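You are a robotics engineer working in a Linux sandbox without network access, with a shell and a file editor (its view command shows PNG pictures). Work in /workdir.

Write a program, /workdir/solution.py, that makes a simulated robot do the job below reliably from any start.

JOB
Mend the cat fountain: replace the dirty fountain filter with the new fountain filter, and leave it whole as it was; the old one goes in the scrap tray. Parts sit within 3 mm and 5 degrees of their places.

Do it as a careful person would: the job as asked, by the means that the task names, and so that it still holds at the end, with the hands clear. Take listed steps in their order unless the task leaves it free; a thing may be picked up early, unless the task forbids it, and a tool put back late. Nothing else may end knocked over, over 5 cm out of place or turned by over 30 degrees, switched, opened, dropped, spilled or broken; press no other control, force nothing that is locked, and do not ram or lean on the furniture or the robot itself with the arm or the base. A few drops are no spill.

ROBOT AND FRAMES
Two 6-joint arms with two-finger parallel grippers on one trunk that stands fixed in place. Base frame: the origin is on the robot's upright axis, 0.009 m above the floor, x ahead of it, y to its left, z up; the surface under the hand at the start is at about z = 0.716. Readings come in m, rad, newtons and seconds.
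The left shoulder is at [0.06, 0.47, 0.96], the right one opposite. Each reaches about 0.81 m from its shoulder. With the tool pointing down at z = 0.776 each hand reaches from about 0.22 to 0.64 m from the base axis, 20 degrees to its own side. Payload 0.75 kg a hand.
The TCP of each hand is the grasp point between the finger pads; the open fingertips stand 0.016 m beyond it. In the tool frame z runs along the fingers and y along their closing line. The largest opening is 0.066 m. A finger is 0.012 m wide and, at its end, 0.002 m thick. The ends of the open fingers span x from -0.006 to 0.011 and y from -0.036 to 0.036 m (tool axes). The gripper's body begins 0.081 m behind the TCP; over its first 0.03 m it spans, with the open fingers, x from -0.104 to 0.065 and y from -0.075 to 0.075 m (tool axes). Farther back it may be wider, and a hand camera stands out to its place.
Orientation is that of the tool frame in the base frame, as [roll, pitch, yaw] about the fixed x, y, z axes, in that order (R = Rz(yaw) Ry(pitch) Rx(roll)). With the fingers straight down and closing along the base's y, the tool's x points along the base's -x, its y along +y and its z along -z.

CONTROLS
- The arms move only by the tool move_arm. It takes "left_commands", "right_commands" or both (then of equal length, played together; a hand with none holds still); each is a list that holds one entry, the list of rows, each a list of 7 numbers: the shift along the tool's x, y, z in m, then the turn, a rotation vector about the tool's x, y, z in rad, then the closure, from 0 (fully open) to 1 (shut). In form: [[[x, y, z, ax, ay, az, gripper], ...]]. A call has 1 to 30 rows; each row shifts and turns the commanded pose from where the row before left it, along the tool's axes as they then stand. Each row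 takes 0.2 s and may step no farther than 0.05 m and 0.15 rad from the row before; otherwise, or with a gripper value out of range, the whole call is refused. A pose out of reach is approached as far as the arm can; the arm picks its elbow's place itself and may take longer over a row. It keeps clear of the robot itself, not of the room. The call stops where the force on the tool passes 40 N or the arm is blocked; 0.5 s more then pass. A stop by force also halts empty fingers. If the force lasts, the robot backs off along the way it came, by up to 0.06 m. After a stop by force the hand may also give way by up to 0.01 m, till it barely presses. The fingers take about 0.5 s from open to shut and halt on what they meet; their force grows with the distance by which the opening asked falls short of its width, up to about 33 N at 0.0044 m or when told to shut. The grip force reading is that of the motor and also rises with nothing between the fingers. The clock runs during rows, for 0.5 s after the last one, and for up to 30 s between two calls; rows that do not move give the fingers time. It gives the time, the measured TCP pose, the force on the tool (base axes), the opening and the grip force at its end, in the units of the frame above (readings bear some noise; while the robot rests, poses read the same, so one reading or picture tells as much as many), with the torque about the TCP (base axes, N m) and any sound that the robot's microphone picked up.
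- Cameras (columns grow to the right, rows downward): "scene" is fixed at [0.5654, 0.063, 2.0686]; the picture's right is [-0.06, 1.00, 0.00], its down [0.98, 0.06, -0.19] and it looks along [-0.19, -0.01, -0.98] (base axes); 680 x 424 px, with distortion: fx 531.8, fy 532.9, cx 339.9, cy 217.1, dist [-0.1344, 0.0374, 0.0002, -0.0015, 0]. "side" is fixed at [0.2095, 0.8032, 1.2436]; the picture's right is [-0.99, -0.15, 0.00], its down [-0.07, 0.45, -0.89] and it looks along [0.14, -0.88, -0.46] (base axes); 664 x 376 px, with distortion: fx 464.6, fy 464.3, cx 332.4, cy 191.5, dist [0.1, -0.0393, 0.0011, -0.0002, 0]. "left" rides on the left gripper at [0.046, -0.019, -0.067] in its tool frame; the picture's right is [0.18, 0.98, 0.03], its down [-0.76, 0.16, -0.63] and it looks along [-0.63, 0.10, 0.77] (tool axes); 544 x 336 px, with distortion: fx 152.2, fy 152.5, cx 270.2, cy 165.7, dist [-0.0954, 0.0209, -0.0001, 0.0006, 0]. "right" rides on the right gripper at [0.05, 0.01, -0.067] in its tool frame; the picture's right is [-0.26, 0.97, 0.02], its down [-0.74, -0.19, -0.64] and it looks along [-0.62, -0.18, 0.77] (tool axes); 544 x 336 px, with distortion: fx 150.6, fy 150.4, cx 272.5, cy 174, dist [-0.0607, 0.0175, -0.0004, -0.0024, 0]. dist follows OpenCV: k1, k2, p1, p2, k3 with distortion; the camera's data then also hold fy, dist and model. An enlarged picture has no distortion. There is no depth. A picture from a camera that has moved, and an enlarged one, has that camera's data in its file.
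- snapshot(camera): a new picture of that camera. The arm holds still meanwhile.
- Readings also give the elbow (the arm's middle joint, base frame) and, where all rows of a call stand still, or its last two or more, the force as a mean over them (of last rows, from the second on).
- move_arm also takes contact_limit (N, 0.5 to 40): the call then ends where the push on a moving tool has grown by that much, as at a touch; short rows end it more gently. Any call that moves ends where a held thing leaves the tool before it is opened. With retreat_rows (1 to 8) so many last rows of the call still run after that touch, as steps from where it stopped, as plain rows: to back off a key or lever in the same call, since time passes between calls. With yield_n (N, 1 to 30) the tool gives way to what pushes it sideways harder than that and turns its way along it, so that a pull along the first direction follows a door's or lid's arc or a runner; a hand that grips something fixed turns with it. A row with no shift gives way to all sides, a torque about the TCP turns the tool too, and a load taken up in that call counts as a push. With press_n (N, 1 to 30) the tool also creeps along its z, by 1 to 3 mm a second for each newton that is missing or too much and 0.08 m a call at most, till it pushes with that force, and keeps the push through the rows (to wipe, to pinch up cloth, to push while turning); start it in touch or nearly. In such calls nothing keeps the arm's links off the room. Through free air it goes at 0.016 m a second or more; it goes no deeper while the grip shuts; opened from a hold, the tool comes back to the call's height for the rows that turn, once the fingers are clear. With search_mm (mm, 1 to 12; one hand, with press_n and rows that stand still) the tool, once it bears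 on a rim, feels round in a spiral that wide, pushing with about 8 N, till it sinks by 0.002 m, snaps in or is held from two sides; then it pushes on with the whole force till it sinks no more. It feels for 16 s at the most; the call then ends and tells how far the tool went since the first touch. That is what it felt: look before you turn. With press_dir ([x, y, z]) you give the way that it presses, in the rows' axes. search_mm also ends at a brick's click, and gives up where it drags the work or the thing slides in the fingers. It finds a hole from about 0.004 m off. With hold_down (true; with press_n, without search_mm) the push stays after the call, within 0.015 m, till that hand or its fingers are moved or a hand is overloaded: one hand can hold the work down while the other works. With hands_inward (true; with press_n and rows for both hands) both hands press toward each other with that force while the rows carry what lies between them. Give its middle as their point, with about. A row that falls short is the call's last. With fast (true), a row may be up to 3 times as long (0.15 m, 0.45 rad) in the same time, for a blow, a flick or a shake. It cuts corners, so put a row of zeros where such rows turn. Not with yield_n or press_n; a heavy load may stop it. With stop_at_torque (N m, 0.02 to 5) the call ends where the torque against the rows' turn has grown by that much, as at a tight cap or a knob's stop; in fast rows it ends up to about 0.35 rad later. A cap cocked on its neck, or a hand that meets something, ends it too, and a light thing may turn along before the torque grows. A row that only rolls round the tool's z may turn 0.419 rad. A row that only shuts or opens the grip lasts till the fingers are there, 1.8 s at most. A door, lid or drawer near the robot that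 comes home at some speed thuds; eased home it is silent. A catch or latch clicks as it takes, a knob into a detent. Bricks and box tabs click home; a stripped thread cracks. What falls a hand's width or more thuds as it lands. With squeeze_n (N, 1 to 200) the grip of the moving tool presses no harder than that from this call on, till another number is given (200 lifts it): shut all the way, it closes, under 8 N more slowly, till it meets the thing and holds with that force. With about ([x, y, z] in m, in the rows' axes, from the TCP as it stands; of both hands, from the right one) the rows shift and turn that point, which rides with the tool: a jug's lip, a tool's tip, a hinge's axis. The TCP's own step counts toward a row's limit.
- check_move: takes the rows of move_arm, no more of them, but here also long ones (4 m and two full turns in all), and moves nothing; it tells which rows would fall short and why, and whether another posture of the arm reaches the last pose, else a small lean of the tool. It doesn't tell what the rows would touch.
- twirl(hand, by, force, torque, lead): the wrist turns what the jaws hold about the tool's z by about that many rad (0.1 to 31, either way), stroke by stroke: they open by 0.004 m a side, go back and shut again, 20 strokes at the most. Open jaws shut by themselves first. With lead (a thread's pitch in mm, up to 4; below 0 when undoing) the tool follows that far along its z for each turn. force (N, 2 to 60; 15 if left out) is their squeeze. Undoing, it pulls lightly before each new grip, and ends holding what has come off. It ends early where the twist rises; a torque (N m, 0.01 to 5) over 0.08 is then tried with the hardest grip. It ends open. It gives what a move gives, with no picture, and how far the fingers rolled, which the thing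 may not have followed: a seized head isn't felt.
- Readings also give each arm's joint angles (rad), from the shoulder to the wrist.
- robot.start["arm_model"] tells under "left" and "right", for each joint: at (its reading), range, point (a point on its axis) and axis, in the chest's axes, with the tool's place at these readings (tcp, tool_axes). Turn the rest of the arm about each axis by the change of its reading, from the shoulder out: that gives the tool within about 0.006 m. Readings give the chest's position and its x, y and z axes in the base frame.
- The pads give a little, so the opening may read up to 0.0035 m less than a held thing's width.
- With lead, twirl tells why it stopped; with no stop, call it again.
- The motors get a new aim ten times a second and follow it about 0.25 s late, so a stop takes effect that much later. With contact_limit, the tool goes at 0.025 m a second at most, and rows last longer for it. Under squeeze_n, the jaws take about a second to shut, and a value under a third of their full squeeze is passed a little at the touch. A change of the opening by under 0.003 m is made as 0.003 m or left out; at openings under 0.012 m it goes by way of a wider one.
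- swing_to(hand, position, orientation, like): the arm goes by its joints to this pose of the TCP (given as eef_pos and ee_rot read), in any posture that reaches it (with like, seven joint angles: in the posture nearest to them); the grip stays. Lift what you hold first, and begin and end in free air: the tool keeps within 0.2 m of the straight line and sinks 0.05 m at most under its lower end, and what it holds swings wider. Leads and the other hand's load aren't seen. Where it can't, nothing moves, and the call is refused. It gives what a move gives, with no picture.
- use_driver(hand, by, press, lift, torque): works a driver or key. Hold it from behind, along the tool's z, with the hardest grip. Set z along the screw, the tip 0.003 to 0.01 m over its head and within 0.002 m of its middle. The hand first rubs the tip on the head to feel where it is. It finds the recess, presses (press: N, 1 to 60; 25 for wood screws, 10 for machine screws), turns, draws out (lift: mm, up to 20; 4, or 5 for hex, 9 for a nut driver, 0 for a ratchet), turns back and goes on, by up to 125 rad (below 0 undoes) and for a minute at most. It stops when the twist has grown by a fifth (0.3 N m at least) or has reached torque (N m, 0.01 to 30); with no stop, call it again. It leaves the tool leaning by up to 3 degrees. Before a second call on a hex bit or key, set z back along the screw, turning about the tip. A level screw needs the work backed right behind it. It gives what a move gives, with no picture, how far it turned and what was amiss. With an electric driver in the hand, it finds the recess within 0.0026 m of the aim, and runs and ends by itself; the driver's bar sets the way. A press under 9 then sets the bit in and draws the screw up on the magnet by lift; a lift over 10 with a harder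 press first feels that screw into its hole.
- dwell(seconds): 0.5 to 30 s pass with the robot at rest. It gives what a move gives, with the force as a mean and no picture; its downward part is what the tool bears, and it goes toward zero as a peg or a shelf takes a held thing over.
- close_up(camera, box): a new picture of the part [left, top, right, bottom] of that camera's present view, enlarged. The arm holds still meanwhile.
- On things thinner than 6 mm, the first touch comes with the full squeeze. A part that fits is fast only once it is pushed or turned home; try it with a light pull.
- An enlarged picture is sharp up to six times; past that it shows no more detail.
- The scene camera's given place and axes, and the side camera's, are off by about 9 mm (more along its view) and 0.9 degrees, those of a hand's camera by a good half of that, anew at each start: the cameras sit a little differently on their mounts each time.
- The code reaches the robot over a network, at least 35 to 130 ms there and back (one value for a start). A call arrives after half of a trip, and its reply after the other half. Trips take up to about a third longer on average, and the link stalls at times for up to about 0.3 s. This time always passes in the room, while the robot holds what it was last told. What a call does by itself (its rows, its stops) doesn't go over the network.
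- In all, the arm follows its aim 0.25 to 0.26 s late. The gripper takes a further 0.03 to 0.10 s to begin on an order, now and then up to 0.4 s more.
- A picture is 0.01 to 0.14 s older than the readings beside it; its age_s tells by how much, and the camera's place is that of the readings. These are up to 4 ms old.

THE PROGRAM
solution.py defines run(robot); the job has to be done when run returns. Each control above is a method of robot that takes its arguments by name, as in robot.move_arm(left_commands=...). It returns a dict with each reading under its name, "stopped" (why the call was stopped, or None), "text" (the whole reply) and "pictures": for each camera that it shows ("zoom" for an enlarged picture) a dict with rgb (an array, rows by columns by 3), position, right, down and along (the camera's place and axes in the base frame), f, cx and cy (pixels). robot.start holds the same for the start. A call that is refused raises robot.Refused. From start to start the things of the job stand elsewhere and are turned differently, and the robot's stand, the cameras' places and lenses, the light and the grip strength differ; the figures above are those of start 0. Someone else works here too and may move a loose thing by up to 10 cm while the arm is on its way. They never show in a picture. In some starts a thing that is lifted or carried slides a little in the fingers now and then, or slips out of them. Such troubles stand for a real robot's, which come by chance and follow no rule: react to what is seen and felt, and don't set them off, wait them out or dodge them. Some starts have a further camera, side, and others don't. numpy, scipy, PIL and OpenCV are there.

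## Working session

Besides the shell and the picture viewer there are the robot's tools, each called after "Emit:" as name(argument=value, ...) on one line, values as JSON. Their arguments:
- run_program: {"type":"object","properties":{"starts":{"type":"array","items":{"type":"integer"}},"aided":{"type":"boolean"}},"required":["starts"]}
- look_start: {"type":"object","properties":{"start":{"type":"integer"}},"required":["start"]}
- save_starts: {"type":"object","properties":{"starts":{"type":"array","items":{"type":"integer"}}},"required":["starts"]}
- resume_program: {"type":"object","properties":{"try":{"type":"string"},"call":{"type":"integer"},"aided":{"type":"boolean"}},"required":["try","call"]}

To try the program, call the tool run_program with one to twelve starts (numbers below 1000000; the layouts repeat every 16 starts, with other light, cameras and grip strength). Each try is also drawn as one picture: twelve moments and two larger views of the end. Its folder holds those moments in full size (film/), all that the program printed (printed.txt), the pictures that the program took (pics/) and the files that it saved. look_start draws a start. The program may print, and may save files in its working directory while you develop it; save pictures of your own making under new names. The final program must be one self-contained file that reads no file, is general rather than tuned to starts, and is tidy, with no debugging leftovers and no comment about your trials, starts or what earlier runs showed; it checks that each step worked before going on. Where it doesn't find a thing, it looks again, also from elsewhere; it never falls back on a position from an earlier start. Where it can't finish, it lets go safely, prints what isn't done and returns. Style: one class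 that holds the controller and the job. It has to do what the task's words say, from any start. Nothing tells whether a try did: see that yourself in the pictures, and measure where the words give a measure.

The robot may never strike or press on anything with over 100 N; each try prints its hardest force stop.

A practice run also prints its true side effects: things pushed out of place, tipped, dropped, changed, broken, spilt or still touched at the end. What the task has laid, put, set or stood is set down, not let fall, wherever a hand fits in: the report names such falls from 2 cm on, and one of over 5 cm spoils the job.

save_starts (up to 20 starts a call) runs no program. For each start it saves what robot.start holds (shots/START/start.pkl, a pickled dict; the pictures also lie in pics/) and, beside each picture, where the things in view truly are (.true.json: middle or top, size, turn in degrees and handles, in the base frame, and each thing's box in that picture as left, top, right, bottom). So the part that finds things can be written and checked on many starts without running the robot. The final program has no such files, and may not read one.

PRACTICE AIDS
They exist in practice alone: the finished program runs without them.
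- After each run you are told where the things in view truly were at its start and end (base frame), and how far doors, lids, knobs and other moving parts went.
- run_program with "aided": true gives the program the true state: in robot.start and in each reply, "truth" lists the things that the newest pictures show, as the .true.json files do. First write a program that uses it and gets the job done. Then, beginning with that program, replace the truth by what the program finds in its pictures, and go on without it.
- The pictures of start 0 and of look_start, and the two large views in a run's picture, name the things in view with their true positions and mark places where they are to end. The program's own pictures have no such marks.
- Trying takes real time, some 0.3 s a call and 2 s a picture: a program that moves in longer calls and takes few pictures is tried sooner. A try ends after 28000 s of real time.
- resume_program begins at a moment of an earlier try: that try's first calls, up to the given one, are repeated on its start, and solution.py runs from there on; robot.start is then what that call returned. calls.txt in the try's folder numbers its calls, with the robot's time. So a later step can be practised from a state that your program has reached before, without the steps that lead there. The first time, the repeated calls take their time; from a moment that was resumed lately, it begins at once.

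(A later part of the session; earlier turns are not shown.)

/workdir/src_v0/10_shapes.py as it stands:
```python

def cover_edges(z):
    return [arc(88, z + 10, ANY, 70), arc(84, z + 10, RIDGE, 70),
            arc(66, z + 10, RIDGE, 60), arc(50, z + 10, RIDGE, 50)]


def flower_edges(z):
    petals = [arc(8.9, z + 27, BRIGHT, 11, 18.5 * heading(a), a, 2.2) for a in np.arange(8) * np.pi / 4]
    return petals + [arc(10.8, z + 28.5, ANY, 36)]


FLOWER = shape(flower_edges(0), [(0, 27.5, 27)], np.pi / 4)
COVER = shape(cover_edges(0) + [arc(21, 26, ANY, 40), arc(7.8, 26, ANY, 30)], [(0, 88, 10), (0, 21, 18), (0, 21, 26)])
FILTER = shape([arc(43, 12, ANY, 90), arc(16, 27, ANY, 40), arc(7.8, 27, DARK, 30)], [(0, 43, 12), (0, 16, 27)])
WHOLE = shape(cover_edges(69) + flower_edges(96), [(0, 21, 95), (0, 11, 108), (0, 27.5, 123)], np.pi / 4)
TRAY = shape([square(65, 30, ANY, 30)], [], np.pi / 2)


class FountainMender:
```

View /workdir/v/a.png

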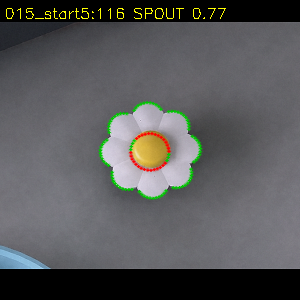

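```bash
cd /workdir && wc -l src/*.py && cat src/00_head.py src/10_shapes.py
```

```text
  137 src/00_head.py
   36 src/10_shapes.py
  193 src/20_motion.py
  239 src/30_vision.py
  178 src/40_plan.py
  429 src/50_job.py
 1212 total
"""Replace the filter of a cat fountain and put the fountain together again.

The flower spout and the cover are lifted off and parked on the table, the dirty
filter goes into the scrap tray, and the new filter, the cover and the spout go
onto the riser pipe.  Every grasp and every fit is steered by matching the outline
of the part to a picture of the hand's own camera.  Units are m, rad, N and s.
"""
from functools import lru_cache
from types import SimpleNamespace as Record

import cv2
import numpy as np
from scipy import ndimage
from scipy.spatial.transform import Rotation

UP = np.array([0.0, 0.0, 1.0])
AROUND = np.array([[1, 0, 0], [0, 1, 0], [-1, 0, 0], [0, -1, 0]])
HANDS = ("left", "right")
JOINTS = [0, 1, 3, 4, 5, 6]             # the readings that belong to moving joints

# How an edge looks: any step, a thin line, or a step to one of these tints on its inner side.
ANY, RIDGE, BRIGHT, DARK, BLUE, RED, YELLOW = range(7)
TINTS = np.array([[0, 0, 0], [0, 0, 0], [1, 1, 1], [-1, -1, -1], [-3, 1, 2], [2, -1, -1], [1, 1, -2]]) / 3

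# The three straight edges that bound an open fingertip, in the tool frame.
FINGER_EDGES = 1e-3 * np.array([[[14.1, 44.44, -8.0], [9.19, 34.28, 16.0]],
                                [[9.2, 33.0, 16.0], [-0.2, 33.0, 16.0]],
                                [[-0.19, 32.11, 16.0], [-13.05, 35.62, -20.0]]])
FULL_OPENING = 0.066

# Points on the outside of a hand, from the fingers to the wrist, in the tool frame.
HAND = 1e-3 * np.array([(x, side * y, z) for side in (1, -1) for x, y, z in [
    (4, 36, 12), (-15, 52, -30), (20, 52, -30), (0, 70, -60), (60, 25, -70), (65, 25, -105),
    (30, 75, -85), (-30, 75, -85), (30, 40, -85), (0, 75, -112), (-65, 22, -85),
    (-104, 22, -81), (-115, 22, -112), (35, 35, -150), (-35, 35, -150), (30, 30, -200), (-30, 30, -200)]])
PLATFORM_FRONT, PLATFORM_TOP = 0.17, 0.84   # the slab that carries both arms

# The map of the table.
CELL = 0.005
CELLS = np.moveaxis(np.mgrid[0:0.9:CELL, -0.8:0.8:CELL, 0:1][..., 0], 0, -1)
CRUISE = 0.175                              # height of an empty hand's ways over the table
LEANS = np.radians([0, 12, 24, 32, 38, 44, 50])
SIDES = np.radians(np.arange(10, 351, 10))  # where the fingers point, from straight away from the shoulder
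PIPE_TOP = 0.107
UPRIGHT = 0.12                              # a thing that seems to lean by less stands level
ATTEMPTS = 6                                # for each step of the job

# The soft joints: lag in rad (at no reach, and per m of reach), stiffness in N m/rad.
SAG = 1e-3 * np.array([[0, 0, 7, 1, 1.5, 0], [0, 45, 0, 0, 0, 0]])
FRICTION = 1e-3 * np.array([[2.7, 7, 10, 3.5, 5, 3.5], [0, 26, 0, 0, 0, 0]])
STIFFNESS = np.array([160, 150, 230, 30, 30, 30])


def turn(vector):
    """Rotation matrix of a rotation vector."""
    return cv2.Rodrigues(np.asarray(vector, float))[0]


def turn_vector(matrix):
    return Rotation.from_matrix(matrix).as_rotvec()


def unit(vector):
    return vector / (np.linalg.norm(vector, axis=-1, keepdims=True) + 1e-12)


def turn_onto(a, b):
    """The least rotation that takes direction a to direction b."""
    axis = np.cross(a, b)
    return turn(unit(axis) * np.arctan2(np.linalg.norm(axis), a @ b))


def heading(angle):
    """Level unit vector(s)."""
    return np.stack([np.cos(angle), np.sin(angle), np.zeros_like(angle)], -1)


def bearing(vector):
    return np.arctan2(vector[..., 1], vector[..., 0])


def easing(rows):
    """A column of shares from 0 to 1 with a gentle start and end."""
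    shares = np.linspace(0, 1, int(rows) + 2)[:, None]
    return shares - 0.1 * np.sin(2 * np.pi * shares)


def apart(a, b):
    """Level distance."""
    return np.linalg.norm(np.asarray(a)[..., :2] - np.asarray(b)[..., :2], axis=-1)


def wrap(angle, period=2 * np.pi):
    return (angle + period / 2) % period - period / 2


def arc(radius, height, look, count, centre=(0, 0, 0), middle=0.0, span=2 * np.pi):
    """Outline rows (point, outward normal, look) along a level arc given in mm."""
    normals = heading(middle + span * ((np.arange(count) + 0.5) / count - 0.5))
    points = 1e-3 * (np.asarray(centre) + radius * normals + height * UP)
    return np.column_stack([points, normals, np.full(count, look)])


def square(half, height, look, count):
    """Outline rows along the straight sides of a level square given in mm."""
    normals = np.repeat(heading(np.arange(4) * np.pi / 2), count, axis=0)
    along = np.tile(np.linspace(-0.8, 0.8, count), 4)[:, None] * np.cross(UP, normals)
    points = 1e-3 * (half * (normals + along) + height * UP)
    return np.column_stack([points, normals, np.full(4 * count, look)])


def shape(edges, discs, period=0.0):
    """Edges to look for, and level rings (inner, outer, height in mm) that hide things."""
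    rows = np.vstack(edges)
    return Record(points=rows[:, :3], normals=rows[:, 3:6], looks=rows[:, 6].astype(int),
                  discs=1e-3 * np.array(discs, float).reshape(-1, 3), period=period)


def attitude(azimuth, lean):
    """Tool rotation(s) with the camera toward azimuth and the fingers leaning out that way."""
    lean = np.asarray(lean)[..., None]
    x = heading(azimuth) * np.cos(lean) + UP * np.sin(lean)
    z = heading(azimuth) * np.sin(lean) - UP * np.cos(lean)
    return np.stack([x, np.cross(z, x), z], -1)


def placed(points, pose):
    """Points of a body that stands at one or many poses."""
    return pose[0][..., None, :] + points @ np.swapaxes(pose[1], -1, -2)


def tilt_of(rotation):
    return np.arccos(np.clip(rotation[2, 2], -1, 1))


def yaw_of(rotation):
    return bearing(turn_onto(rotation[:, 2], UP) @ rotation[:, 0])


def cover_edges(z):
    return [arc(88, z + 8.4, ANY, 70), arc(83.3, z + 9.3, RIDGE, 70),
            arc(65.3, z + 9.6, RIDGE, 60), arc(49.3, z + 9.9, RIDGE, 50)]


def spout_edges(z):
    petals = [arc(8.7, z + 25.5, BRIGHT, 11, 18.8 * heading(a), a, 2.2) for a in np.arange(8) * np.pi / 4]
    return petals + [arc(10.5, z + 27.6, YELLOW, 36)]


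def filter_edges(z):
    return [arc(43, z + 12.1, BRIGHT, 90), arc(16, z + 27, BRIGHT, 50)]


BASIN_EDGES = [arc(86, 75, BLUE, 70), arc(86, 75, BRIGHT, 50), arc(80.8, 75, DARK, 60), arc(81, 7.9, DARK, 50)]
BASIN_DISCS = [(80, 88, 75), (0, 36, 40), (0, 4.5, 106)] + [(0, 7, z) for z in (50, 60, 70, 80, 95)]
SPOUT = shape(spout_edges(0), [(0, 11, 4), (0, 11, 14), (0, 27.5, 25.5)], np.pi / 4)
COVER = shape(cover_edges(0) + [arc(20.75, 26, ANY, 40), arc(7.6, 26, ANY, 30)], [(7.8, 88, 8), (7.8, 21, 18), (7.8, 21, 26)])
FILTER = shape(filter_edges(0) + [arc(40.35, 12.1, DARK, 30), arc(7.7, 27, DARK, 30)], [(7.8, 43, 0), (7.8, 43, 12), (7.8, 16, 20), (7.8, 16, 27)])
TRAY = shape([square(65, 30, RED, 30)], [(60, 85, 30)], np.pi / 2)
TIP = shape([arc(4.4, 106, BRIGHT, 60)], [])

# The fountain as it looks with three, two, one and none of its parts.
WHOLE = shape(cover_edges(69) + spout_edges(96), [(0, 21, 95), (0, 11, 108), (0, 27.5, 121.5)], np.pi / 4)
COVERED = shape(cover_edges(69) + [arc(20.75, 95, ANY, 40)], [(0, 21, 87), (0, 21, 95)])
FILLED = shape(BASIN_EDGES + filter_edges(40), [(0, 43, 52), (0, 16, 67)] + BASIN_DISCS)
EMPTY = shape(BASIN_EDGES + [arc(35.4, 40, ANY, 60), arc(7.2, 95, BRIGHT, 30)], BASIN_DISCS)

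# The ways in which a part may lie after a fall.
TILTS = [turn(0.3 * ring * heading(angle)) for ring, count in enumerate((1, 8, 14, 18))
         for angle in np.arange(count) * 2 * np.pi / count]


class FountainMender:
```

```bash
cd /workdir && cat src/20_motion.py src/30_vision.py
```

```text
    """Controller of both arms and the job that they do."""

    def __init__(self, robot):
        self.robot = robot
        self.readings = dict(robot.start)
        self.sounds = ""
        self.scene_shift = np.zeros(3)
        self.arms = {name: self.make_arm(name) for name in HANDS}
        self.make_things()

    # ------------------------------------------------------------------ kinematics

    def make_arm(self, name):
        start = self.robot.start
        model = start["arm_model"][name]
        shoulder, elbow, wrist = np.array(model["point"])[[1, 3, 5]]
        links = np.diff([shoulder, elbow, wrist, model["tcp"]], axis=0)
        arm = Record(name=name, shoulder=shoulder + start["chest position"], links=np.linalg.norm(links, axis=1),
                     mirror=np.array([1, -np.sign(shoulder[1]), 1]), limits=np.array(model["range"])[JOINTS],
                     crank=model["at"][3] - np.arccos(unit(links[0]) @ unit(links[1])),
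                     skew=np.eye(3),         # turns the tool as read into the tool as seen
                     trim=np.zeros((3, 6)),  # learnt lag of each joint, by its way of moving
                     closure=0.0, load=None, pressing=False)
        self.guess_aim(arm)
        position, rotation = self.read_pose(arm)
        camera = start["pictures"][name]
        arm.eye = rotation.T @ (np.array(camera["position"]) - position)
        arm.eye_axes = np.array([camera[key] for key in ("right", "down", "along")]) @ rotation
        return arm

    def other(self, arm):
        return self.arms["left" if arm.name == "right" else "right"]

    def read_pose(self, arm):
        return (np.array(self.readings[arm.name + "_eef_pos"]),
                Rotation.from_euler("xyz", self.readings[arm.name + "_ee_rot"]).as_matrix())

    def tool_pose(self, arm):
        position, rotation = self.read_pose(arm)
        return position, arm.skew @ rotation

    def joints(self, arm):
        return self.inverse(arm, *self.read_pose(arm))

    def opening(self, arm):
        return self.readings[arm.name + "_gripper_width"]

    def force(self, arm):
        return np.array(self.readings[arm.name + "_contact_force"])

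    @staticmethod
    def forward(arm, joints):
        """Tool position and rotation for one or many sets of joint angles."""
        waist, shoulder, elbow = joints[..., :3].T
        upper, fore = (Rotation.from_euler("ZY", np.stack([waist, shoulder + bend], -1)) for bend in (arm.crank, elbow))
        hand = fore * Rotation.from_euler("ZYZ", joints[..., 3:])
        position = sum(link.apply(length * UP) for link, length in zip((upper, fore, hand), arm.links))
        return arm.shoulder + position * arm.mirror, hand.as_matrix() * np.outer(arm.mirror, arm.mirror)

    @staticmethod
    def inverse(arm, position, rotation):
        """Joint angles for one or many poses; out of reach, those of the outstretched arm."""
        upper, fore, hand = arm.links
        x, y, z = ((position - hand * rotation[..., 2] - arm.shoulder) * arm.mirror).T
        bend = np.arccos(np.clip((x * x + y * y + z * z - upper ** 2 - fore ** 2) / (2 * upper * fore), -1, 1))
        slope = np.arctan2(np.hypot(x, y), z) - np.arctan2(fore * np.sin(bend), upper + fore * np.cos(bend))
        waist = np.arctan2(y, x)
        wrist = (Rotation.from_euler("ZY", np.stack([waist, slope + bend], -1)).inv()
                 * Rotation.from_matrix(rotation * np.outer(arm.mirror, arm.mirror)))
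        return np.stack([waist, slope - arm.crank, bend + arm.crank, *wrist.as_euler("ZYZ").T], -1)

    # ------------------------------------------------------------------ motion

    def guess_aim(self, arm):
        """At the start and after a stop, the command is what holds the arm where it is."""
        sag = SAG[0] + SAG[1] * apart(self.read_pose(arm)[0], arm.shoulder)
        arm.aim, arm.aim_known = self.forward(arm, self.joints(arm) - sag), False

    def send(self, arm, poses):
        """Command the tool through poses."""
        rows, trail = [], [arm.aim]
        for position, rotation in poses:
            start, axes = trail[-1]
            shift, twist = position - start, turn_vector(axes.T @ rotation)
            pieces = int(max(np.linalg.norm(shift) / 0.048, np.linalg.norm(twist) / 0.145)) + 1
            for k in range(1, pieces + 1):
                rows.append([float(v) for v in (*(trail[-1][1].T @ shift / pieces), *(twist / pieces), arm.closure)])
                trail.append((start + shift * k / pieces, axes @ turn(twist * k / pieces)))
        for first in range(0, len(rows), 30):
            self.readings.update(self.robot.move_arm(**{arm.name + "_commands": [rows[first:first + 30]]}))
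            self.sounds += "".join(line for line in self.readings["text"].splitlines() if line.startswith("heard"))
            arm.aim, trouble = trail[min(first + 30, len(rows))], self.readings["stopped"]
            if trouble:
                for either in self.arms.values():
                    self.guess_aim(either)
            if arm.load and self.opening(arm) < 0.018:
                trouble = f"the {arm.load.name} slipped out of the fingers"
                self.unload(arm)
            if trouble:
                raise RuntimeError(trouble)

    def follow(self, arm, path, push=None):
        """Lead the joints along a path, each by its sag and its friction.

        In free air (push is None) the remaining lag is learnt.  Otherwise the soft
        joints are wound up so far that the tool ends up exerting the force push."""
        ways = (np.sign(np.gradient(path, axis=0)) * (np.ptp(path, axis=0) > 0.0008)).astype(int)
        lever = apart(self.forward(arm, path)[0], arm.shoulder)[:, None]
        lead = np.zeros(6)
        if push is not None:
            slopes = (self.forward(arm, path[-1] + 1e-5 * np.eye(6))[0] - self.forward(arm, path[-1])[0]) / 1e-5
            lead = slopes @ push / STIFFNESS
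            ways = np.where(np.abs(lead) > 0.003, np.sign(lead), ways).astype(int)
        lag = SAG[0] + SAG[1] * lever - ways * (FRICTION[0] + FRICTION[1] * lever) + arm.trim[ways, np.arange(6)]
        commands = path - lag + lead
        if lead.any():
            commands = np.linspace(self.inverse(arm, *arm.aim), commands[-1], len(path) + 3)[1:]
        self.send(arm, zip(*self.forward(arm, commands)))
        if push is None and arm.aim_known:
            miss = np.clip(self.joints(arm) - path[-1], -0.006, 0.006)
            arm.trim[ways[-1], np.arange(6)] += 0.7 * np.abs(ways[-1]) * miss
            arm.trim = np.clip(arm.trim, -0.025, 0.025)

    def move(self, arm, position, rotation=None, speed=0.12, push=None):
        """Go directly to a pose; long level ways curve round the shoulder."""
        start, axes = self.read_pose(arm)
        goal = axes if rotation is None else arm.skew.T @ rotation
        swing = (bearing(position - arm.shoulder) - bearing(start - arm.shoulder)) * UP
        shift = turn(-swing) @ (position - arm.shoulder) - (start - arm.shoulder)
        twist = turn_vector(axes.T @ turn(-swing) @ goal)
        shares = easing(max(np.linalg.norm(position - start) / (0.2 * speed), np.linalg.norm(twist) / 0.09))
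        swings, twists = (Rotation.from_rotvec(shares * vector).as_matrix() for vector in (swing, twist))
        places = arm.shoulder + np.einsum("nij,nj->ni", swings, start - arm.shoulder + shares * shift)
        path = np.unwrap(self.inverse(arm, places, swings @ axes @ twists), axis=0)
        if self.strain(arm, path[1:]).max() == np.inf:
            raise RuntimeError(f"the {arm.name} hand cannot reach {np.round(position, 2)}")
        self.follow(arm, path, push)

    def arrive(self, arm, position, rotation, speed=0.06):
        """Come down to a pose with a short run-up of every joint, so that friction acts the same each time."""
        goal, above = (self.inverse(arm, position + rise * UP, arm.skew.T @ rotation) for rise in (0, 0.008))
        run_up = np.where(goal < above - 0.0005, -1, 1) * np.maximum(np.abs(goal - above), 0.008)
        place, axes = self.forward(arm, goal - run_up)
        self.move(arm, place, arm.skew @ axes, speed)
        self.follow(arm, goal - run_up * (1 - easing(2)))

    def sink(self, arm, depth, step=0.003):
        """Go on downward in steps; True as soon as the hand meets something."""
        heights = [self.read_pose(arm)[0][2]]
        for count in range(1, round(depth / step) + 1):
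            self.send(arm, [(arm.aim[0] - share * step * UP, arm.aim[1]) for share in (0.5, 1)])
            heights.append(self.read_pose(arm)[0][2])
            if heights[-2] - heights[-1] < 0.4 * step and heights[0] - heights[-1] < count * step - 0.003:
                return True
        return False

    @staticmethod
    def strain(arm, joints):
        """Cost of postures near joint limits, the outstretched arm or the straight wrist."""
        margin = np.minimum(joints - arm.limits[:, 0], arm.limits[:, 1] - joints).min(-1)
        margins = np.stack([margin, 0.5 * (joints[..., 2] - arm.crank), 0.6 * joints[..., 4]], -1)
        return np.where(margins.min(-1) > 0.02, np.sum((0.15 / np.maximum(margins, 0.02)) ** 3, -1), np.inf)

    def set_jaws(self, arm, opening):
        arm.closure = float(np.clip(1 - opening / FULL_OPENING, 0, 1))
        self.send(arm, [arm.aim] * 2)

    def travel(self, arm, position, rotation):
        """Take the empty hand up, and in an arc over everything to a pose at cruising height or more."""
        start = self.read_pose(arm)[0]
        if start[2] < self.table + CRUISE - 0.01:
            self.move(arm, np.r_[start[:2], self.table + CRUISE])
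        first = self.joints(arm)
        change = self.inverse(arm, position, rotation) - first
        shares = easing(np.abs(change / [0.08, 0.08, 0.1, 0.14, 0.14, 0.14]).max())
        path = first + shares * change
        path[:, 1] -= min(0.25, 0.2 * np.abs(change).max()) * np.sin(np.pi * shares[:, 0])
        self.follow(arm, path)

    def park(self, arm):
        """Take a hand out of the way, to where its camera overlooks its side of the table."""
        position, rotation = arm.shoulder + [0.21, -0.05, 0.12] * arm.mirror, attitude(np.pi + 1.2 * arm.mirror[1], 0)
        if np.linalg.norm(self.read_pose(arm)[0] - position) > 0.03:
            self.travel(arm, position, rotation)
        if not arm.aim_known:
            self.readings.update(self.robot.swing_to(
                hand=arm.name, position=position.tolist(), like=self.readings[arm.name + "_joint angles"],
                orientation=Rotation.from_matrix(rotation).as_euler("xyz").tolist()))
            arm.aim, arm.aim_known = (position, rotation), True

    def park_both(self):
        for arm in self.arms.values():
            self.park(arm)

    # ------------------------------------------------------------------ cameras

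    @staticmethod
    def project(view, points):
        """Pixels of points; those that the lens cannot see get pixels far outside."""
        local = (np.asarray(points) - view.place) @ view.axes.T
        depth = np.maximum(local[..., 2], 1e-4)
        x, y = local[..., 0] / depth, local[..., 1] / depth
        r2 = np.minimum(x * x + y * y, 50.0)
        k1, k2, p1, p2, _ = view.dist
        scale = 1 + r2 * (k1 + k2 * r2)
        u = view.cx + view.f * (x * scale + 2 * p1 * x * y + p2 * (r2 + 2 * x * x))
        v = view.cy + view.fy * (y * scale + 2 * p2 * x * y + p1 * (r2 + 2 * y * y))
        sound = (r2 < 8) & (1 + r2 * (3 * k1 + 5 * k2 * r2) > 0.1)
        return np.where(sound[..., None], np.stack([u, v], -1), -1e4)

    @staticmethod
    def in_frame(view, pixels, margin=2):
        size = np.array(view.rgb.shape[1::-1])
        return np.all((pixels >= margin) & (pixels <= size - 1 - margin), axis=-1)

    @staticmethod
    def sample(image, pixels):
        """Colours at an array of pixels."""
        grid = pixels.reshape(len(pixels), -1, 2).astype(np.float32)
        values = cv2.remap(image, grid, None, cv2.INTER_LINEAR, borderMode=cv2.BORDER_REPLICATE)
        return values.reshape(pixels.shape[:-1] + image.shape[2:])

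    def make_view(self, camera, picture):
        """A picture with the best known pose of its camera, and what stands in its way."""
        view = Record(camera=camera, rgb=picture["rgb"].astype(np.float32),
                      f=picture["f"], fy=picture.get("fy", picture["f"]),
                      cx=picture["cx"], cy=picture["cy"], dist=picture.get("dist", np.zeros(5)),
                      place=np.array(picture["position"], float), fingers=[], screens=[],
                      axes=np.array([picture[key] for key in ("right", "down", "along")], float))
        if camera in HANDS:
            arm = self.arms[camera]
            position, rotation = self.tool_pose(arm)
            view.place, view.axes = position + rotation @ arm.eye, arm.eye_axes @ rotation.T
            for side in (1, -1):
                ends = self.finger_edges(arm, side) - arm.eye
                view.fingers.append(side * unit(np.cross(ends[:, 0], ends[:, 1])) @ rotation.T)
        else:
            view.place += self.scene_shift
        return view

    def look(self, camera, points=None):
        """A new view: the whole picture, or an enlargement that holds the given points."""
        if points is not None:
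            whole = self.make_view(camera, self.robot.start["pictures"][camera])
            pixels = self.project(whole, points)
            pixels = pixels[self.in_frame(whole, pixels, -60)]
            if len(pixels):
                size = np.array(whole.rgb.shape[1::-1])
                half = np.clip(np.ptp(pixels, axis=0) * 0.53 + 4, size / 12, size / 2)
                middle = np.clip((pixels.min(0) + pixels.max(0)) / 2, half, size - half)
                box = [int(value) for value in (*(middle - half), *(middle + half))]
                return self.make_view(camera, self.robot.close_up(camera=camera, box=box)["pictures"]["zoom"])
        return self.make_view(camera, self.robot.snapshot(camera=camera)["pictures"][camera])

    def finger_edges(self, arm, side):
        closed_by = (FULL_OPENING - self.opening(arm)) / 2
        return (FINGER_EDGES - [0, closed_by, 0]) * [1, side, 1]

    @staticmethod
    def hidden(place, points, screens):
        """Which points lie behind one of the screens (shape and pose), seen from a place."""
        hidden = np.zeros(points.shape[:-1], bool)
        for form, (origin, rotation) in screens:
            local, eye = (points - origin) @ rotation, (place - origin) @ rotation
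            for inner, outer, height in form.discs:
                share = (height - local[..., 2]) / (eye[2] - local[..., 2])
                radius = apart(local + share[..., None] * (eye - local), (0, 0))
                behind = (local[..., 2] < height - 0.003) & (share > 0) & (share < 1)
                hidden |= behind & (radius > inner - 0.0004) & (radius < outer + 0.0015)
        return hidden

    def in_sight(self, view, points, screens=()):
        """Which points are in the picture and hidden by neither fingers nor parts."""
        seen = self.in_frame(view, self.project(view, points))
        for planes in view.fingers:
            seen &= np.any(unit(points - view.place) @ planes.T > 0.015, axis=-1)
        return seen & ~self.hidden(view.place, points, [*view.screens, *screens])

    def calibrate_eye(self, arm):
        """Correct the place of a hand's camera by where it sees its own fingertips."""
        position, rotation = self.tool_pose(arm)
        edges = np.vstack([self.finger_edges(arm, 1), self.finger_edges(arm, -1)[:, ::-1]])
        view = self.look(arm.name, position + (edges.reshape(-1, 3) * 1.3) @ rotation.T)
        view.place, view.axes, view.fingers = arm.eye, arm.eye_axes, []
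        rows = []
        for a, b in edges:
            count = int(1200 * min(np.linalg.norm(b - a), 0.025))
            outward = unit(np.cross(a - arm.eye, b - arm.eye))
            rows += [[*(a + (b - a) * share), *outward, DARK] for share in np.linspace(0.08, 0.92, count)]
        tips = shape([rows], [])
        shifts = np.mgrid[-14:14.1:1, -14:14.1:1, -18:18.1:3].reshape(3, -1).T @ view.axes * 1e-3
        points = tips.points[::2] + shifts[:, None]
        light = np.log(cv2.GaussianBlur(view.rgb.max(2), (0, 0), 1.5) + 10)
        outside, inside = (self.sample(light, self.project(view, points + step * tips.normals[::2]))
                           for step in (0.001, -0.001))
        shift = shifts[np.clip(outside - inside, -0.1, 0.25).mean(1).argmax()]
        fit = self.fit(view, tips, (shift, np.eye(3)), [0.002] * 3 + [0.006] * 3, reach=0.0015)
        if fit.support < 0.6:
            return False
        shift, twist = fit.pose
        arm.eye, arm.eye_axes = twist.T @ (arm.eye - shift), arm.eye_axes @ twist
        return True

    # ------------------------------------------------------------------ finding outlines

    def edge_profiles(self, view, form, pose, reach):
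        """Edge strength across every visible outline point, within reach of it.

        Returns the strengths, their offsets in pixels, and how many pixels each
        point moves across its edge for a shift and a turn of the part."""
        origin, rotation = pose
        points = origin + form.points @ rotation.T
        seen = self.in_sight(view, points, [(form, pose)])
        if seen.sum() < 12:
            return None
        points, normals, looks = points[seen], form.normals[seen] @ rotation.T, form.looks[seen]
        pixels = self.project(view, points)
        level = np.abs(form.normals[seen, 2:]) < 1e-9
        tangents = np.cross(np.where(level, rotation[:, 2], unit(view.place - points)), normals)
        along = unit(self.project(view, points + 1e-5 * tangents) - pixels)
        across = along[:, ::-1] * [1, -1]
        across *= np.sign(np.sum(across * (self.project(view, points + 1e-5 * normals) - pixels), 1))[:, None]
        moves = [*np.eye(3), *(np.cross(axis, points - points.mean(0)) for axis in np.eye(3))]
        slopes = np.column_stack([np.sum((self.project(view, points + 1e-5 * move) - pixels) * across, 1) / 1e-5
                                  for move in moves])
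        scale = np.median(np.linalg.norm(slopes[:, :3], axis=1))
        span = max(3.0, reach * scale)
        step = max(0.25, span / 30)
        offsets = np.arange(-np.ceil(span / step), np.ceil(span / step) + 1) * step
        blur = max(0.7, 0.8 * step)
        grid = (pixels[:, None, None] + offsets[:, None, None] * across[:, None, None]
                + np.array([-1.5, 0, 1.5])[:, None] * along[:, None, None])
        colours = self.sample(cv2.GaussianBlur(view.rgb, (0, 0), blur), grid).mean(2)
        change = ndimage.gaussian_filter1d(colours, 0.5 * blur / step, axis=1, order=1, mode="nearest") * blur / step
        strength = np.sqrt(np.mean(change ** 2, axis=2))
        tinted, ridge = looks > RIDGE, looks == RIDGE
        strength[tinted] = np.maximum(-np.sum(change * TINTS[looks, None], axis=2), 0)[tinted]
        strength[ridge] = 1.5 * ndimage.gaussian_filter1d(strength[ridge], max(1.3, 0.0006 * scale, 1.6 * blur) / step,
                                                          axis=1, mode="nearest")
        return Record(strength=strength, offsets=offsets, step=step, slopes=slopes, scale=scale,
                      pivot=points.mean(0), seen=seen, pixels=pixels, across=across)

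    @staticmethod
    def best_change(profiles, spread):
        """Cross-entropy search for the change of pose that lays most points on edges."""
        random = np.random.default_rng(0)
        worth = profiles.strength / (profiles.strength + 3.0)
        mean, covariance = np.zeros(6), np.diag(spread ** 2)
        for blur in (3.0, 2.5, 2.0, 1.5, 1.2, 1.0, 0.8, 0.6):
            table = ndimage.gaussian_filter1d(worth, blur, axis=1, mode="nearest")
            table[:, [0, -1]] = np.median(table, axis=1)[:, None]
            tries = random.multivariate_normal(mean, covariance, 900, method="cholesky")
            cells = np.rint((tries @ profiles.slopes.T - profiles.offsets[0]) / profiles.step).astype(int)
            scores = table[np.arange(len(table)), np.clip(cells, 0, table.shape[1] - 1)].mean(1)
            best = tries[np.argsort(0.002 * np.sum((tries / spread) ** 2, 1) - scores)[:40]]
            mean, covariance = best.mean(0), 1.5 * np.cov(best.T) + np.diag((0.02 * spread) ** 2)
        return best[:5].mean(0)

    def fit(self, view, form, pose, spread, reach):
        """Refine a pose, known to within spread (shifts and turns), on a picture's edges."""
        spread = np.array(spread, float)
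        result = Record(pose=pose, support=0.0, share=0.0)
        total = np.zeros(6)
        for stage, stage_reach in enumerate((reach, max(0.4 * reach, 0.001), 0.0012, 0.0008)):
            profiles = self.edge_profiles(view, form, pose, stage_reach)
            if profiles is None:
                return Record(pose=pose, support=0.0, share=0.0)
            if stage < 2:
                change = self.best_change(profiles, spread * ([1] * 6, [0.3] * 3 + [0.6] * 3)[stage])
            else:
                strength, slopes = profiles.strength, profiles.slopes
                peak = np.argmax(strength * (1 - 0.4 * (profiles.offsets / profiles.offsets[0]) ** 2), 1)
                height = strength[np.arange(len(peak)), peak]
                clear = (peak > 0) & (peak < strength.shape[1] - 1) & (height > 1.0 + 1.3 * strength.min(1))
                tolerance = max(0.6, 0.0003 * profiles.scale)
                change = np.zeros(6)
                for _ in range(8):
                    misses = profiles.offsets[peak] - slopes @ change
                    weights = clear * height / (height + 4.0) / (1 + (misses / tolerance) ** 2) ** 2 / tolerance ** 2
                    information = slopes.T @ (slopes * weights[:, None]) + np.diag(spread ** -2.0)
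                    change += np.linalg.solve(information, slopes.T @ (weights * misses) - (total + change) / spread ** 2)
                result.support = np.mean(clear & (np.abs(misses) < 1.3 * tolerance))
                result.share = profiles.seen.mean()
                result.doubt = np.sqrt(np.diag(np.linalg.inv(information)))
                result.dbg = (profiles, peak, clear, misses, tolerance)  # DEV
            total += change
            twist = turn(change[3:])
            pose = result.pose = (profiles.pivot + change[:3] + twist @ (pose[0] - profiles.pivot), twist @ pose[1])
        return result

    def search(self, view, form, centre, radius, attitudes, rises=(0.0,), count=2):
        """The likeliest poses of a shape within radius of centre, by matching edge directions."""
        cell = 0.002
        margin, size = int(np.linalg.norm(form.points, axis=1).max() / cell) + 1, 2 * int(radius / cell) + 1
        steps = (np.arange(size + 2 * margin) - size // 2 - margin) * cell
        plane = np.stack([*np.meshgrid(steps, steps), np.zeros((len(steps),) * 2)], -1) + centre
        ray = centre - view.place
        image = cv2.GaussianBlur(view.rgb, (0, 0), max(0.3, 0.35 * cell * view.f / np.linalg.norm(ray)))

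        @lru_cache(None)
        def directions(level):
            """The picture's edges laid on a level plane, as complex numbers of twice their angle."""
            points = plane + level * 2 * cell * UP
            dy, dx = np.gradient(self.sample(image, self.project(view, points)), axis=(0, 1))
            xx, yy, xy = (cv2.GaussianBlur(term.mean(2), (0, 0), 0.7) for term in (dx * dx, dy * dy, dx * dy))
            return (yy - xx - 2j * xy) * self.in_sight(view, points) / (xx + yy + 12)

        yaws = np.arange(0, form.period - 0.01, np.pi / 20) if form.period else [0.0]
        poses = [(rise * UP, attitude @ turn(yaw * UP)) for rise in rises for attitude in attitudes for yaw in yaws]
        best, which = np.zeros((size, size)), np.zeros((size, size), int)
        for index, pose in enumerate(poses):
            points, tangents = placed(form.points, pose), np.cross(UP, form.normals) @ pose[1].T
            shown = ~self.hidden(-ray, points, [(form, pose)])
            weights = np.exp(-2j * bearing(tangents - ray * tangents[:, 2:] / ray[2])) / shown.sum()
            spots = np.rint(points / cell / [1, 1, 2]).astype(int) + [margin, margin, 0]
            score = sum(directions(level)[y:y + size, x:x + size] * complex(weight)
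                        for (x, y, level), weight in zip(spots[shown], weights[shown])).real
            which[score > best], best = index, np.maximum(best, score)
        places, found = plane[margin:-margin, margin:-margin], []
        best[apart(places, centre) > radius] = 0
        while len(found) < count and best.max() > 0.05:
            peak = np.unravel_index(best.argmax(), best.shape)
            found.append((places[peak] + poses[which[peak]][0], poses[which[peak]][1]))
            best[apart(places, places[peak]) < 0.008] = 0
        return found

    def match(self, view, form, pose, radius, rise, tilt):
        """The best fit of a shape whose pose is known to within a radius, a rise and a tilt."""
        guesses = self.search(view, form, pose[0], radius, [pose[1]], (-rise, 0, rise)) if radius else []
        spread = [0.003, 0.003, rise / 2, tilt, tilt, 0.1]
        first = max((self.fit(view, form, guess, spread, 0.008) for guess in guesses or [pose]), key=lambda fit: fit.support)
        return max(first, self.fit(view, form, first.pose, spread, 0.005), key=lambda fit: fit.support)
```

```bash
cd /workdir && cat src/40_plan.py
```

```text
    # ------------------------------------------------------------------ the things and the room

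    def make_things(self):
        """The things of the job.  A part is gripped at the height grip, by the point pad of the tool."""
        def part(name, form, radius, height, seat, grip, pad, width, on_pipe=True):
            return Record(name=name, form=form, radius=radius, height=height, seat=seat, grip=grip,
                          pad=np.array(pad), width=width, on_pipe=on_pipe, pose=None, taken_by=None)

        self.spout = part("flower spout", SPOUT, 0.0275, 0.032, 0.096, 0.025, (0.003, 0, 0.003), 0.053)
        self.cover = part("cover", COVER, 0.088, 0.026, 0.069, 0.019, (0.0045, 0, 0.010), 0.040)
        self.dirty = part("dirty filter", FILTER, 0.043, 0.027, 0.040, 0.021, (0.0045, 0, 0.010), 0.030)
        self.fresh = part("new filter", FILTER, 0.043, 0.027, 0.040, 0.021, (0.0045, 0, 0.010), 0.030, False)
        self.parts = [self.spout, self.cover, self.dirty, self.fresh]
        self.basin = Record(name="fountain", form=EMPTY, radius=0.088, height=0.079, on_pipe=False, pose=None)
        self.tray = Record(name="scrap tray", form=TRAY, radius=0.085, height=0.030, on_pipe=False, pose=None)
        self.things = [self.basin, self.tray, *self.parts]
        self.table = 0.725
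        self.bare = np.zeros(CELLS.shape[:2], bool)     # cells known to be table with no clutter on it
        self.clutter = np.zeros(CELLS.shape[:2])        # height of what else stands there

    def form_of(self, thing):
        if thing is not self.basin:
            return thing.form
        if self.cover.on_pipe:
            return WHOLE if self.spout.on_pipe else COVERED
        return FILLED if self.dirty.on_pipe or self.fresh.on_pipe else EMPTY

    def pose_of(self, thing):
        return self.seat_of(thing) if thing.on_pipe else thing.pose

    def seat_of(self, part):
        return self.basin.pose[0] + part.seat * UP, self.basin.pose[1]

    def standing(self, but=None):
        """The things that no hand holds."""
        gone = [but] + [arm.load for arm in self.arms.values()]
        return [thing for thing in self.things if all(thing is not other for other in gone)]

    def map_table(self, views):
        """Tell bare table from clutter: it is smooth, of one colour and joins the fountain."""
        cells = CELLS + self.table * UP
        screens = [(Record(discs=[(0, thing.radius, z) for z in np.linspace(0.004, thing.height, 6)]), self.pose_of(thing))
                   for thing in self.standing()]
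        bare, known = np.zeros_like(self.bare), np.zeros_like(self.bare)
        seed = apart(cells, self.basin.pose[0]) < self.basin.radius + 0.07
        for view in views:
            covered = self.in_sight(view, cells) & (cells[..., 0] > PLATFORM_FRONT)
            if view.camera in HANDS:
                covered &= apart(cells, view.place) < 0.45
            seen = covered & self.in_sight(view, cells, screens)
            if seen.sum() < 100:
                continue
            blur = max(0.8, 0.5 * CELL * view.f / (view.place[2] - self.table))
            colours = np.log(self.sample(cv2.GaussianBlur(view.rgb, (0, 0), blur), self.project(view, cells)) + 20)
            detail = np.abs(colours - cv2.GaussianBlur(colours, (0, 0), 1.5)).max(2)
            smooth = seen & (detail < 0.014 + 3 * np.percentile(detail[seen], 20))
            labels, count = ndimage.label(ndimage.binary_erosion(smooth, iterations=3))
            patches = sorted((labels == label for label in np.unique(labels[seed | bare]) if label), key=np.sum)
            for patch in patches:
                tint = np.median(colours[patch], axis=0) - np.median(colours[patches[-1]], axis=0)
                if np.ptp(tint) < 0.05 and abs(tint.mean()) < 0.5:
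                    bare |= ndimage.binary_dilation(patch, iterations=1 if view.camera in HANDS else 4) & ~known
            known |= ndimage.binary_erosion(covered, iterations=2)
        for thing in self.standing():
            if thing is not self.tray:
                bare |= apart(cells, self.pose_of(thing)[0]) < thing.radius + 0.01
        top = np.zeros(bare.shape, np.uint8)
        outline = cv2.convexHull(cv2.findNonZero(bare.astype(np.uint8)))
        cv2.fillConvexPoly(top, cv2.convexHull(np.vstack([outline, outline + np.int32([0, 0.2 / CELL])])), 1)
        other = (top > 0) & known & ~bare
        for thing in self.standing():
            other &= apart(cells, self.pose_of(thing)[0]) > thing.radius + 0.03
        self.bare, self.clutter = bare, other * np.minimum(0.02 + 2.5 * CELL * ndimage.distance_transform_edt(other), 0.2)

    def relief(self, but=None):
        """Height of everything that a hand could run into."""
        heights = np.where(CELLS[..., 0] < PLATFORM_FRONT, PLATFORM_TOP, self.table + self.clutter)
        for thing in self.standing(but):
            origin = self.pose_of(thing)[0]
            distance = apart(CELLS, origin)
            for inner, outer, height in thing.form.discs:
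                heights = np.maximum(heights, ((distance >= inner) & (distance < outer)) * (origin[2] + height))
        return heights

    @staticmethod
    def clearance(relief, points, margin):
        """Least height of each set of points over the relief, widened by margin."""
        size = 2 * int(margin / CELL) + 1
        widened = cv2.dilate(relief, cv2.getStructuringElement(cv2.MORPH_ELLIPSE, (size, size)))
        index = np.clip(np.rint((points - CELLS[0, 0])[..., :2] / CELL).astype(int), 0, np.array(relief.shape) - 1)
        return (points[..., 2] - widened[index[..., 0], index[..., 1]]).min(-1)

    # ------------------------------------------------------------------ planning

    def rate(self, arm, positions, rotations, relief):
        """Cost of working at poses and of coming down to them."""
        above = positions + np.maximum(self.table + CRUISE - positions[:, 2:], 0.03) * UP
        cost = sum(self.strain(arm, self.inverse(arm, places, rotations)) for places in (positions, above))
        points = placed(HAND[HAND[:, 2] < 0], (positions, rotations))
        body = HAND[HAND[:, 2] < 0, 2] < -0.05
        for chosen, margin, weight in ((points, 0.005, 1000), (points[:, body], 0.015, 400), (points[:, body], 0.035, 30)):
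            cost += weight * np.clip(0.7 * margin - self.clearance(relief, chosen, margin), 0, 0.03)
        return cost

    def stances(self, arm, part, pose, relief):
        """Every way for a hand to hold a part at a pose, by lean and by side of approach."""
        origin, axis = pose[0], pose[1][:, 2]
        leans, azimuths = (grid.ravel() for grid in np.meshgrid(LEANS, bearing(origin - arm.shoulder) + SIDES, indexing="ij"))
        rotations = turn_onto(UP, axis) @ attitude(azimuths, leans)
        positions = origin + part.grip * axis - rotations @ part.pad
        cost = self.rate(arm, positions, rotations, relief) + 8 * (leans - 0.42) ** 2 + 4 * apart(origin, arm.shoulder)
        tips = placed(FINGER_EDGES[1] * [[1, 1, 1], [1, -1, 1]], (positions, rotations))
        cost += 2000 * np.maximum(0.002 - self.clearance(relief, tips, 0), 0)
        if arm.load and pose is part.pose:
            likeness = np.sum(rotations * self.tool_pose(arm)[1], axis=(1, 2))
            cost = np.where(likeness == likeness.max(), 0, np.inf)
        return Record(cost=cost.reshape(len(LEANS), -1), azimuths=azimuths[:len(SIDES)])

    def parking_spots(self, part, arm):
        """Some roomy places on the table, each with its cost."""
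        room = CELL * ndimage.distance_transform_edt(self.bare)
        for thing in self.standing(part):
            room = np.minimum(room, apart(CELLS, self.pose_of(thing)[0]) - thing.radius - 0.01)
        slack = room - part.radius
        cost = (100 * np.maximum(0.05 - slack, 0) + 4 * apart(CELLS, self.basin.pose[0])
                + 40 * np.maximum(np.abs(apart(CELLS, arm.shoulder) - 0.42) - 0.12, 0))
        cost[slack < 0.005] = np.inf
        spots = []
        while len(spots) < 6 and cost.min() < 20:
            spot = CELLS.reshape(-1, 3)[cost.argmin()]
            spots.append(((spot + self.table * UP, np.eye(3)), cost.min()))
            cost[apart(CELLS, spot) < 0.05] = np.inf
        return spots

    def plan(self, part, target):
        """The hand and the grip with which a part best gets to a target (None: onto the table)."""
        source, relief = self.pose_of(part), self.relief(part)
        change = np.abs(SIDES - SIDES[:, None])
        best = Record(cost=60.0, arm=None)
        for arm in [arm for arm in self.arms.values() if arm.load] or self.arms.values():
            here = self.stances(arm, part, source, relief)
            if part is self.spout and part.on_pipe:
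                facing = bearing(self.other(arm).shoulder - source[0])
                here.cost += 10 * np.maximum(np.abs(wrap(here.azimuths - facing)) - 0.6, 0) ** 2
            for goal, cost in [(self.goal_of(part, target), 0)] if target else self.parking_spots(part, arm):
                there = self.stances(arm, part, goal, relief)
                twist = np.zeros_like(change)
                if target is self.basin and part.taken_by:  # put back just as it was taken
                    twist = wrap(there.azimuths - here.azimuths[:, None] + yaw_of(source[1]) - yaw_of(goal[1]))
                    there.cost += 2 * np.abs(wrap(there.azimuths - part.taken_by.azimuth)) + 2 * (arm is not part.taken_by.arm)
                costs = here.cost[:, :, None] + there.cost[:, None] + np.where(change < 2, 0.3 * change, np.inf)
                costs += cost + 3 * np.abs(twist)
                i, j, k = np.unravel_index(costs.argmin(), costs.shape)
                if costs[i, j, k] < best.cost:
                    best = Record(cost=costs[i, j, k], arm=arm, lean=LEANS[i], azimuth=here.azimuths[j], goal=goal,
                                  end_azimuth=there.azimuths[k] - np.clip(twist[j, k], -0.1, 0.1))
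        if not best.arm:
            raise RuntimeError(f"no hand has a clear way with the {part.name}")
        return best

    def goal_of(self, part, target):
        return self.seat_of(part) if target is self.basin else (target.pose[0] + 0.004 * UP, target.pose[1])

    def plan_hold(self, arm, other_hand):
        """Where the fingers press on the cover, from its middle, and how, clear of the other hand."""
        centre = self.basin.pose[0] + self.basin.height * UP
        leans, azimuths = (grid.ravel() for grid in np.meshgrid(np.radians([35, 40, 45, 50, 55, 60]), bearing(centre - arm.shoulder) + SIDES))
        rotations = attitude(azimuths, leans)
        offsets = -0.045 * heading(azimuths) - rotations @ [0, 0, 0.016]
        hands = placed(HAND[HAND[:, 2] < -0.05], (centre + offsets, rotations))
        gaps = np.linalg.norm(hands[:, :, None] - other_hand, axis=-1).min((1, 2))
        cost = self.rate(arm, centre + offsets + 0.004 * UP, rotations, self.relief(self.cover))
        cost += 300 * np.maximum(0.06 - gaps, 0) + 3 * leans
        if cost.min() == np.inf:
            raise RuntimeError(f"the {arm.name} hand cannot hold the fountain down")
        self.dbg = (cost.min(), gaps[cost.argmin()], np.degrees([leans[cost.argmin()], azimuths[cost.argmin()]]))  # DEV
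        return offsets[cost.argmin()], rotations[cost.argmin()]
```

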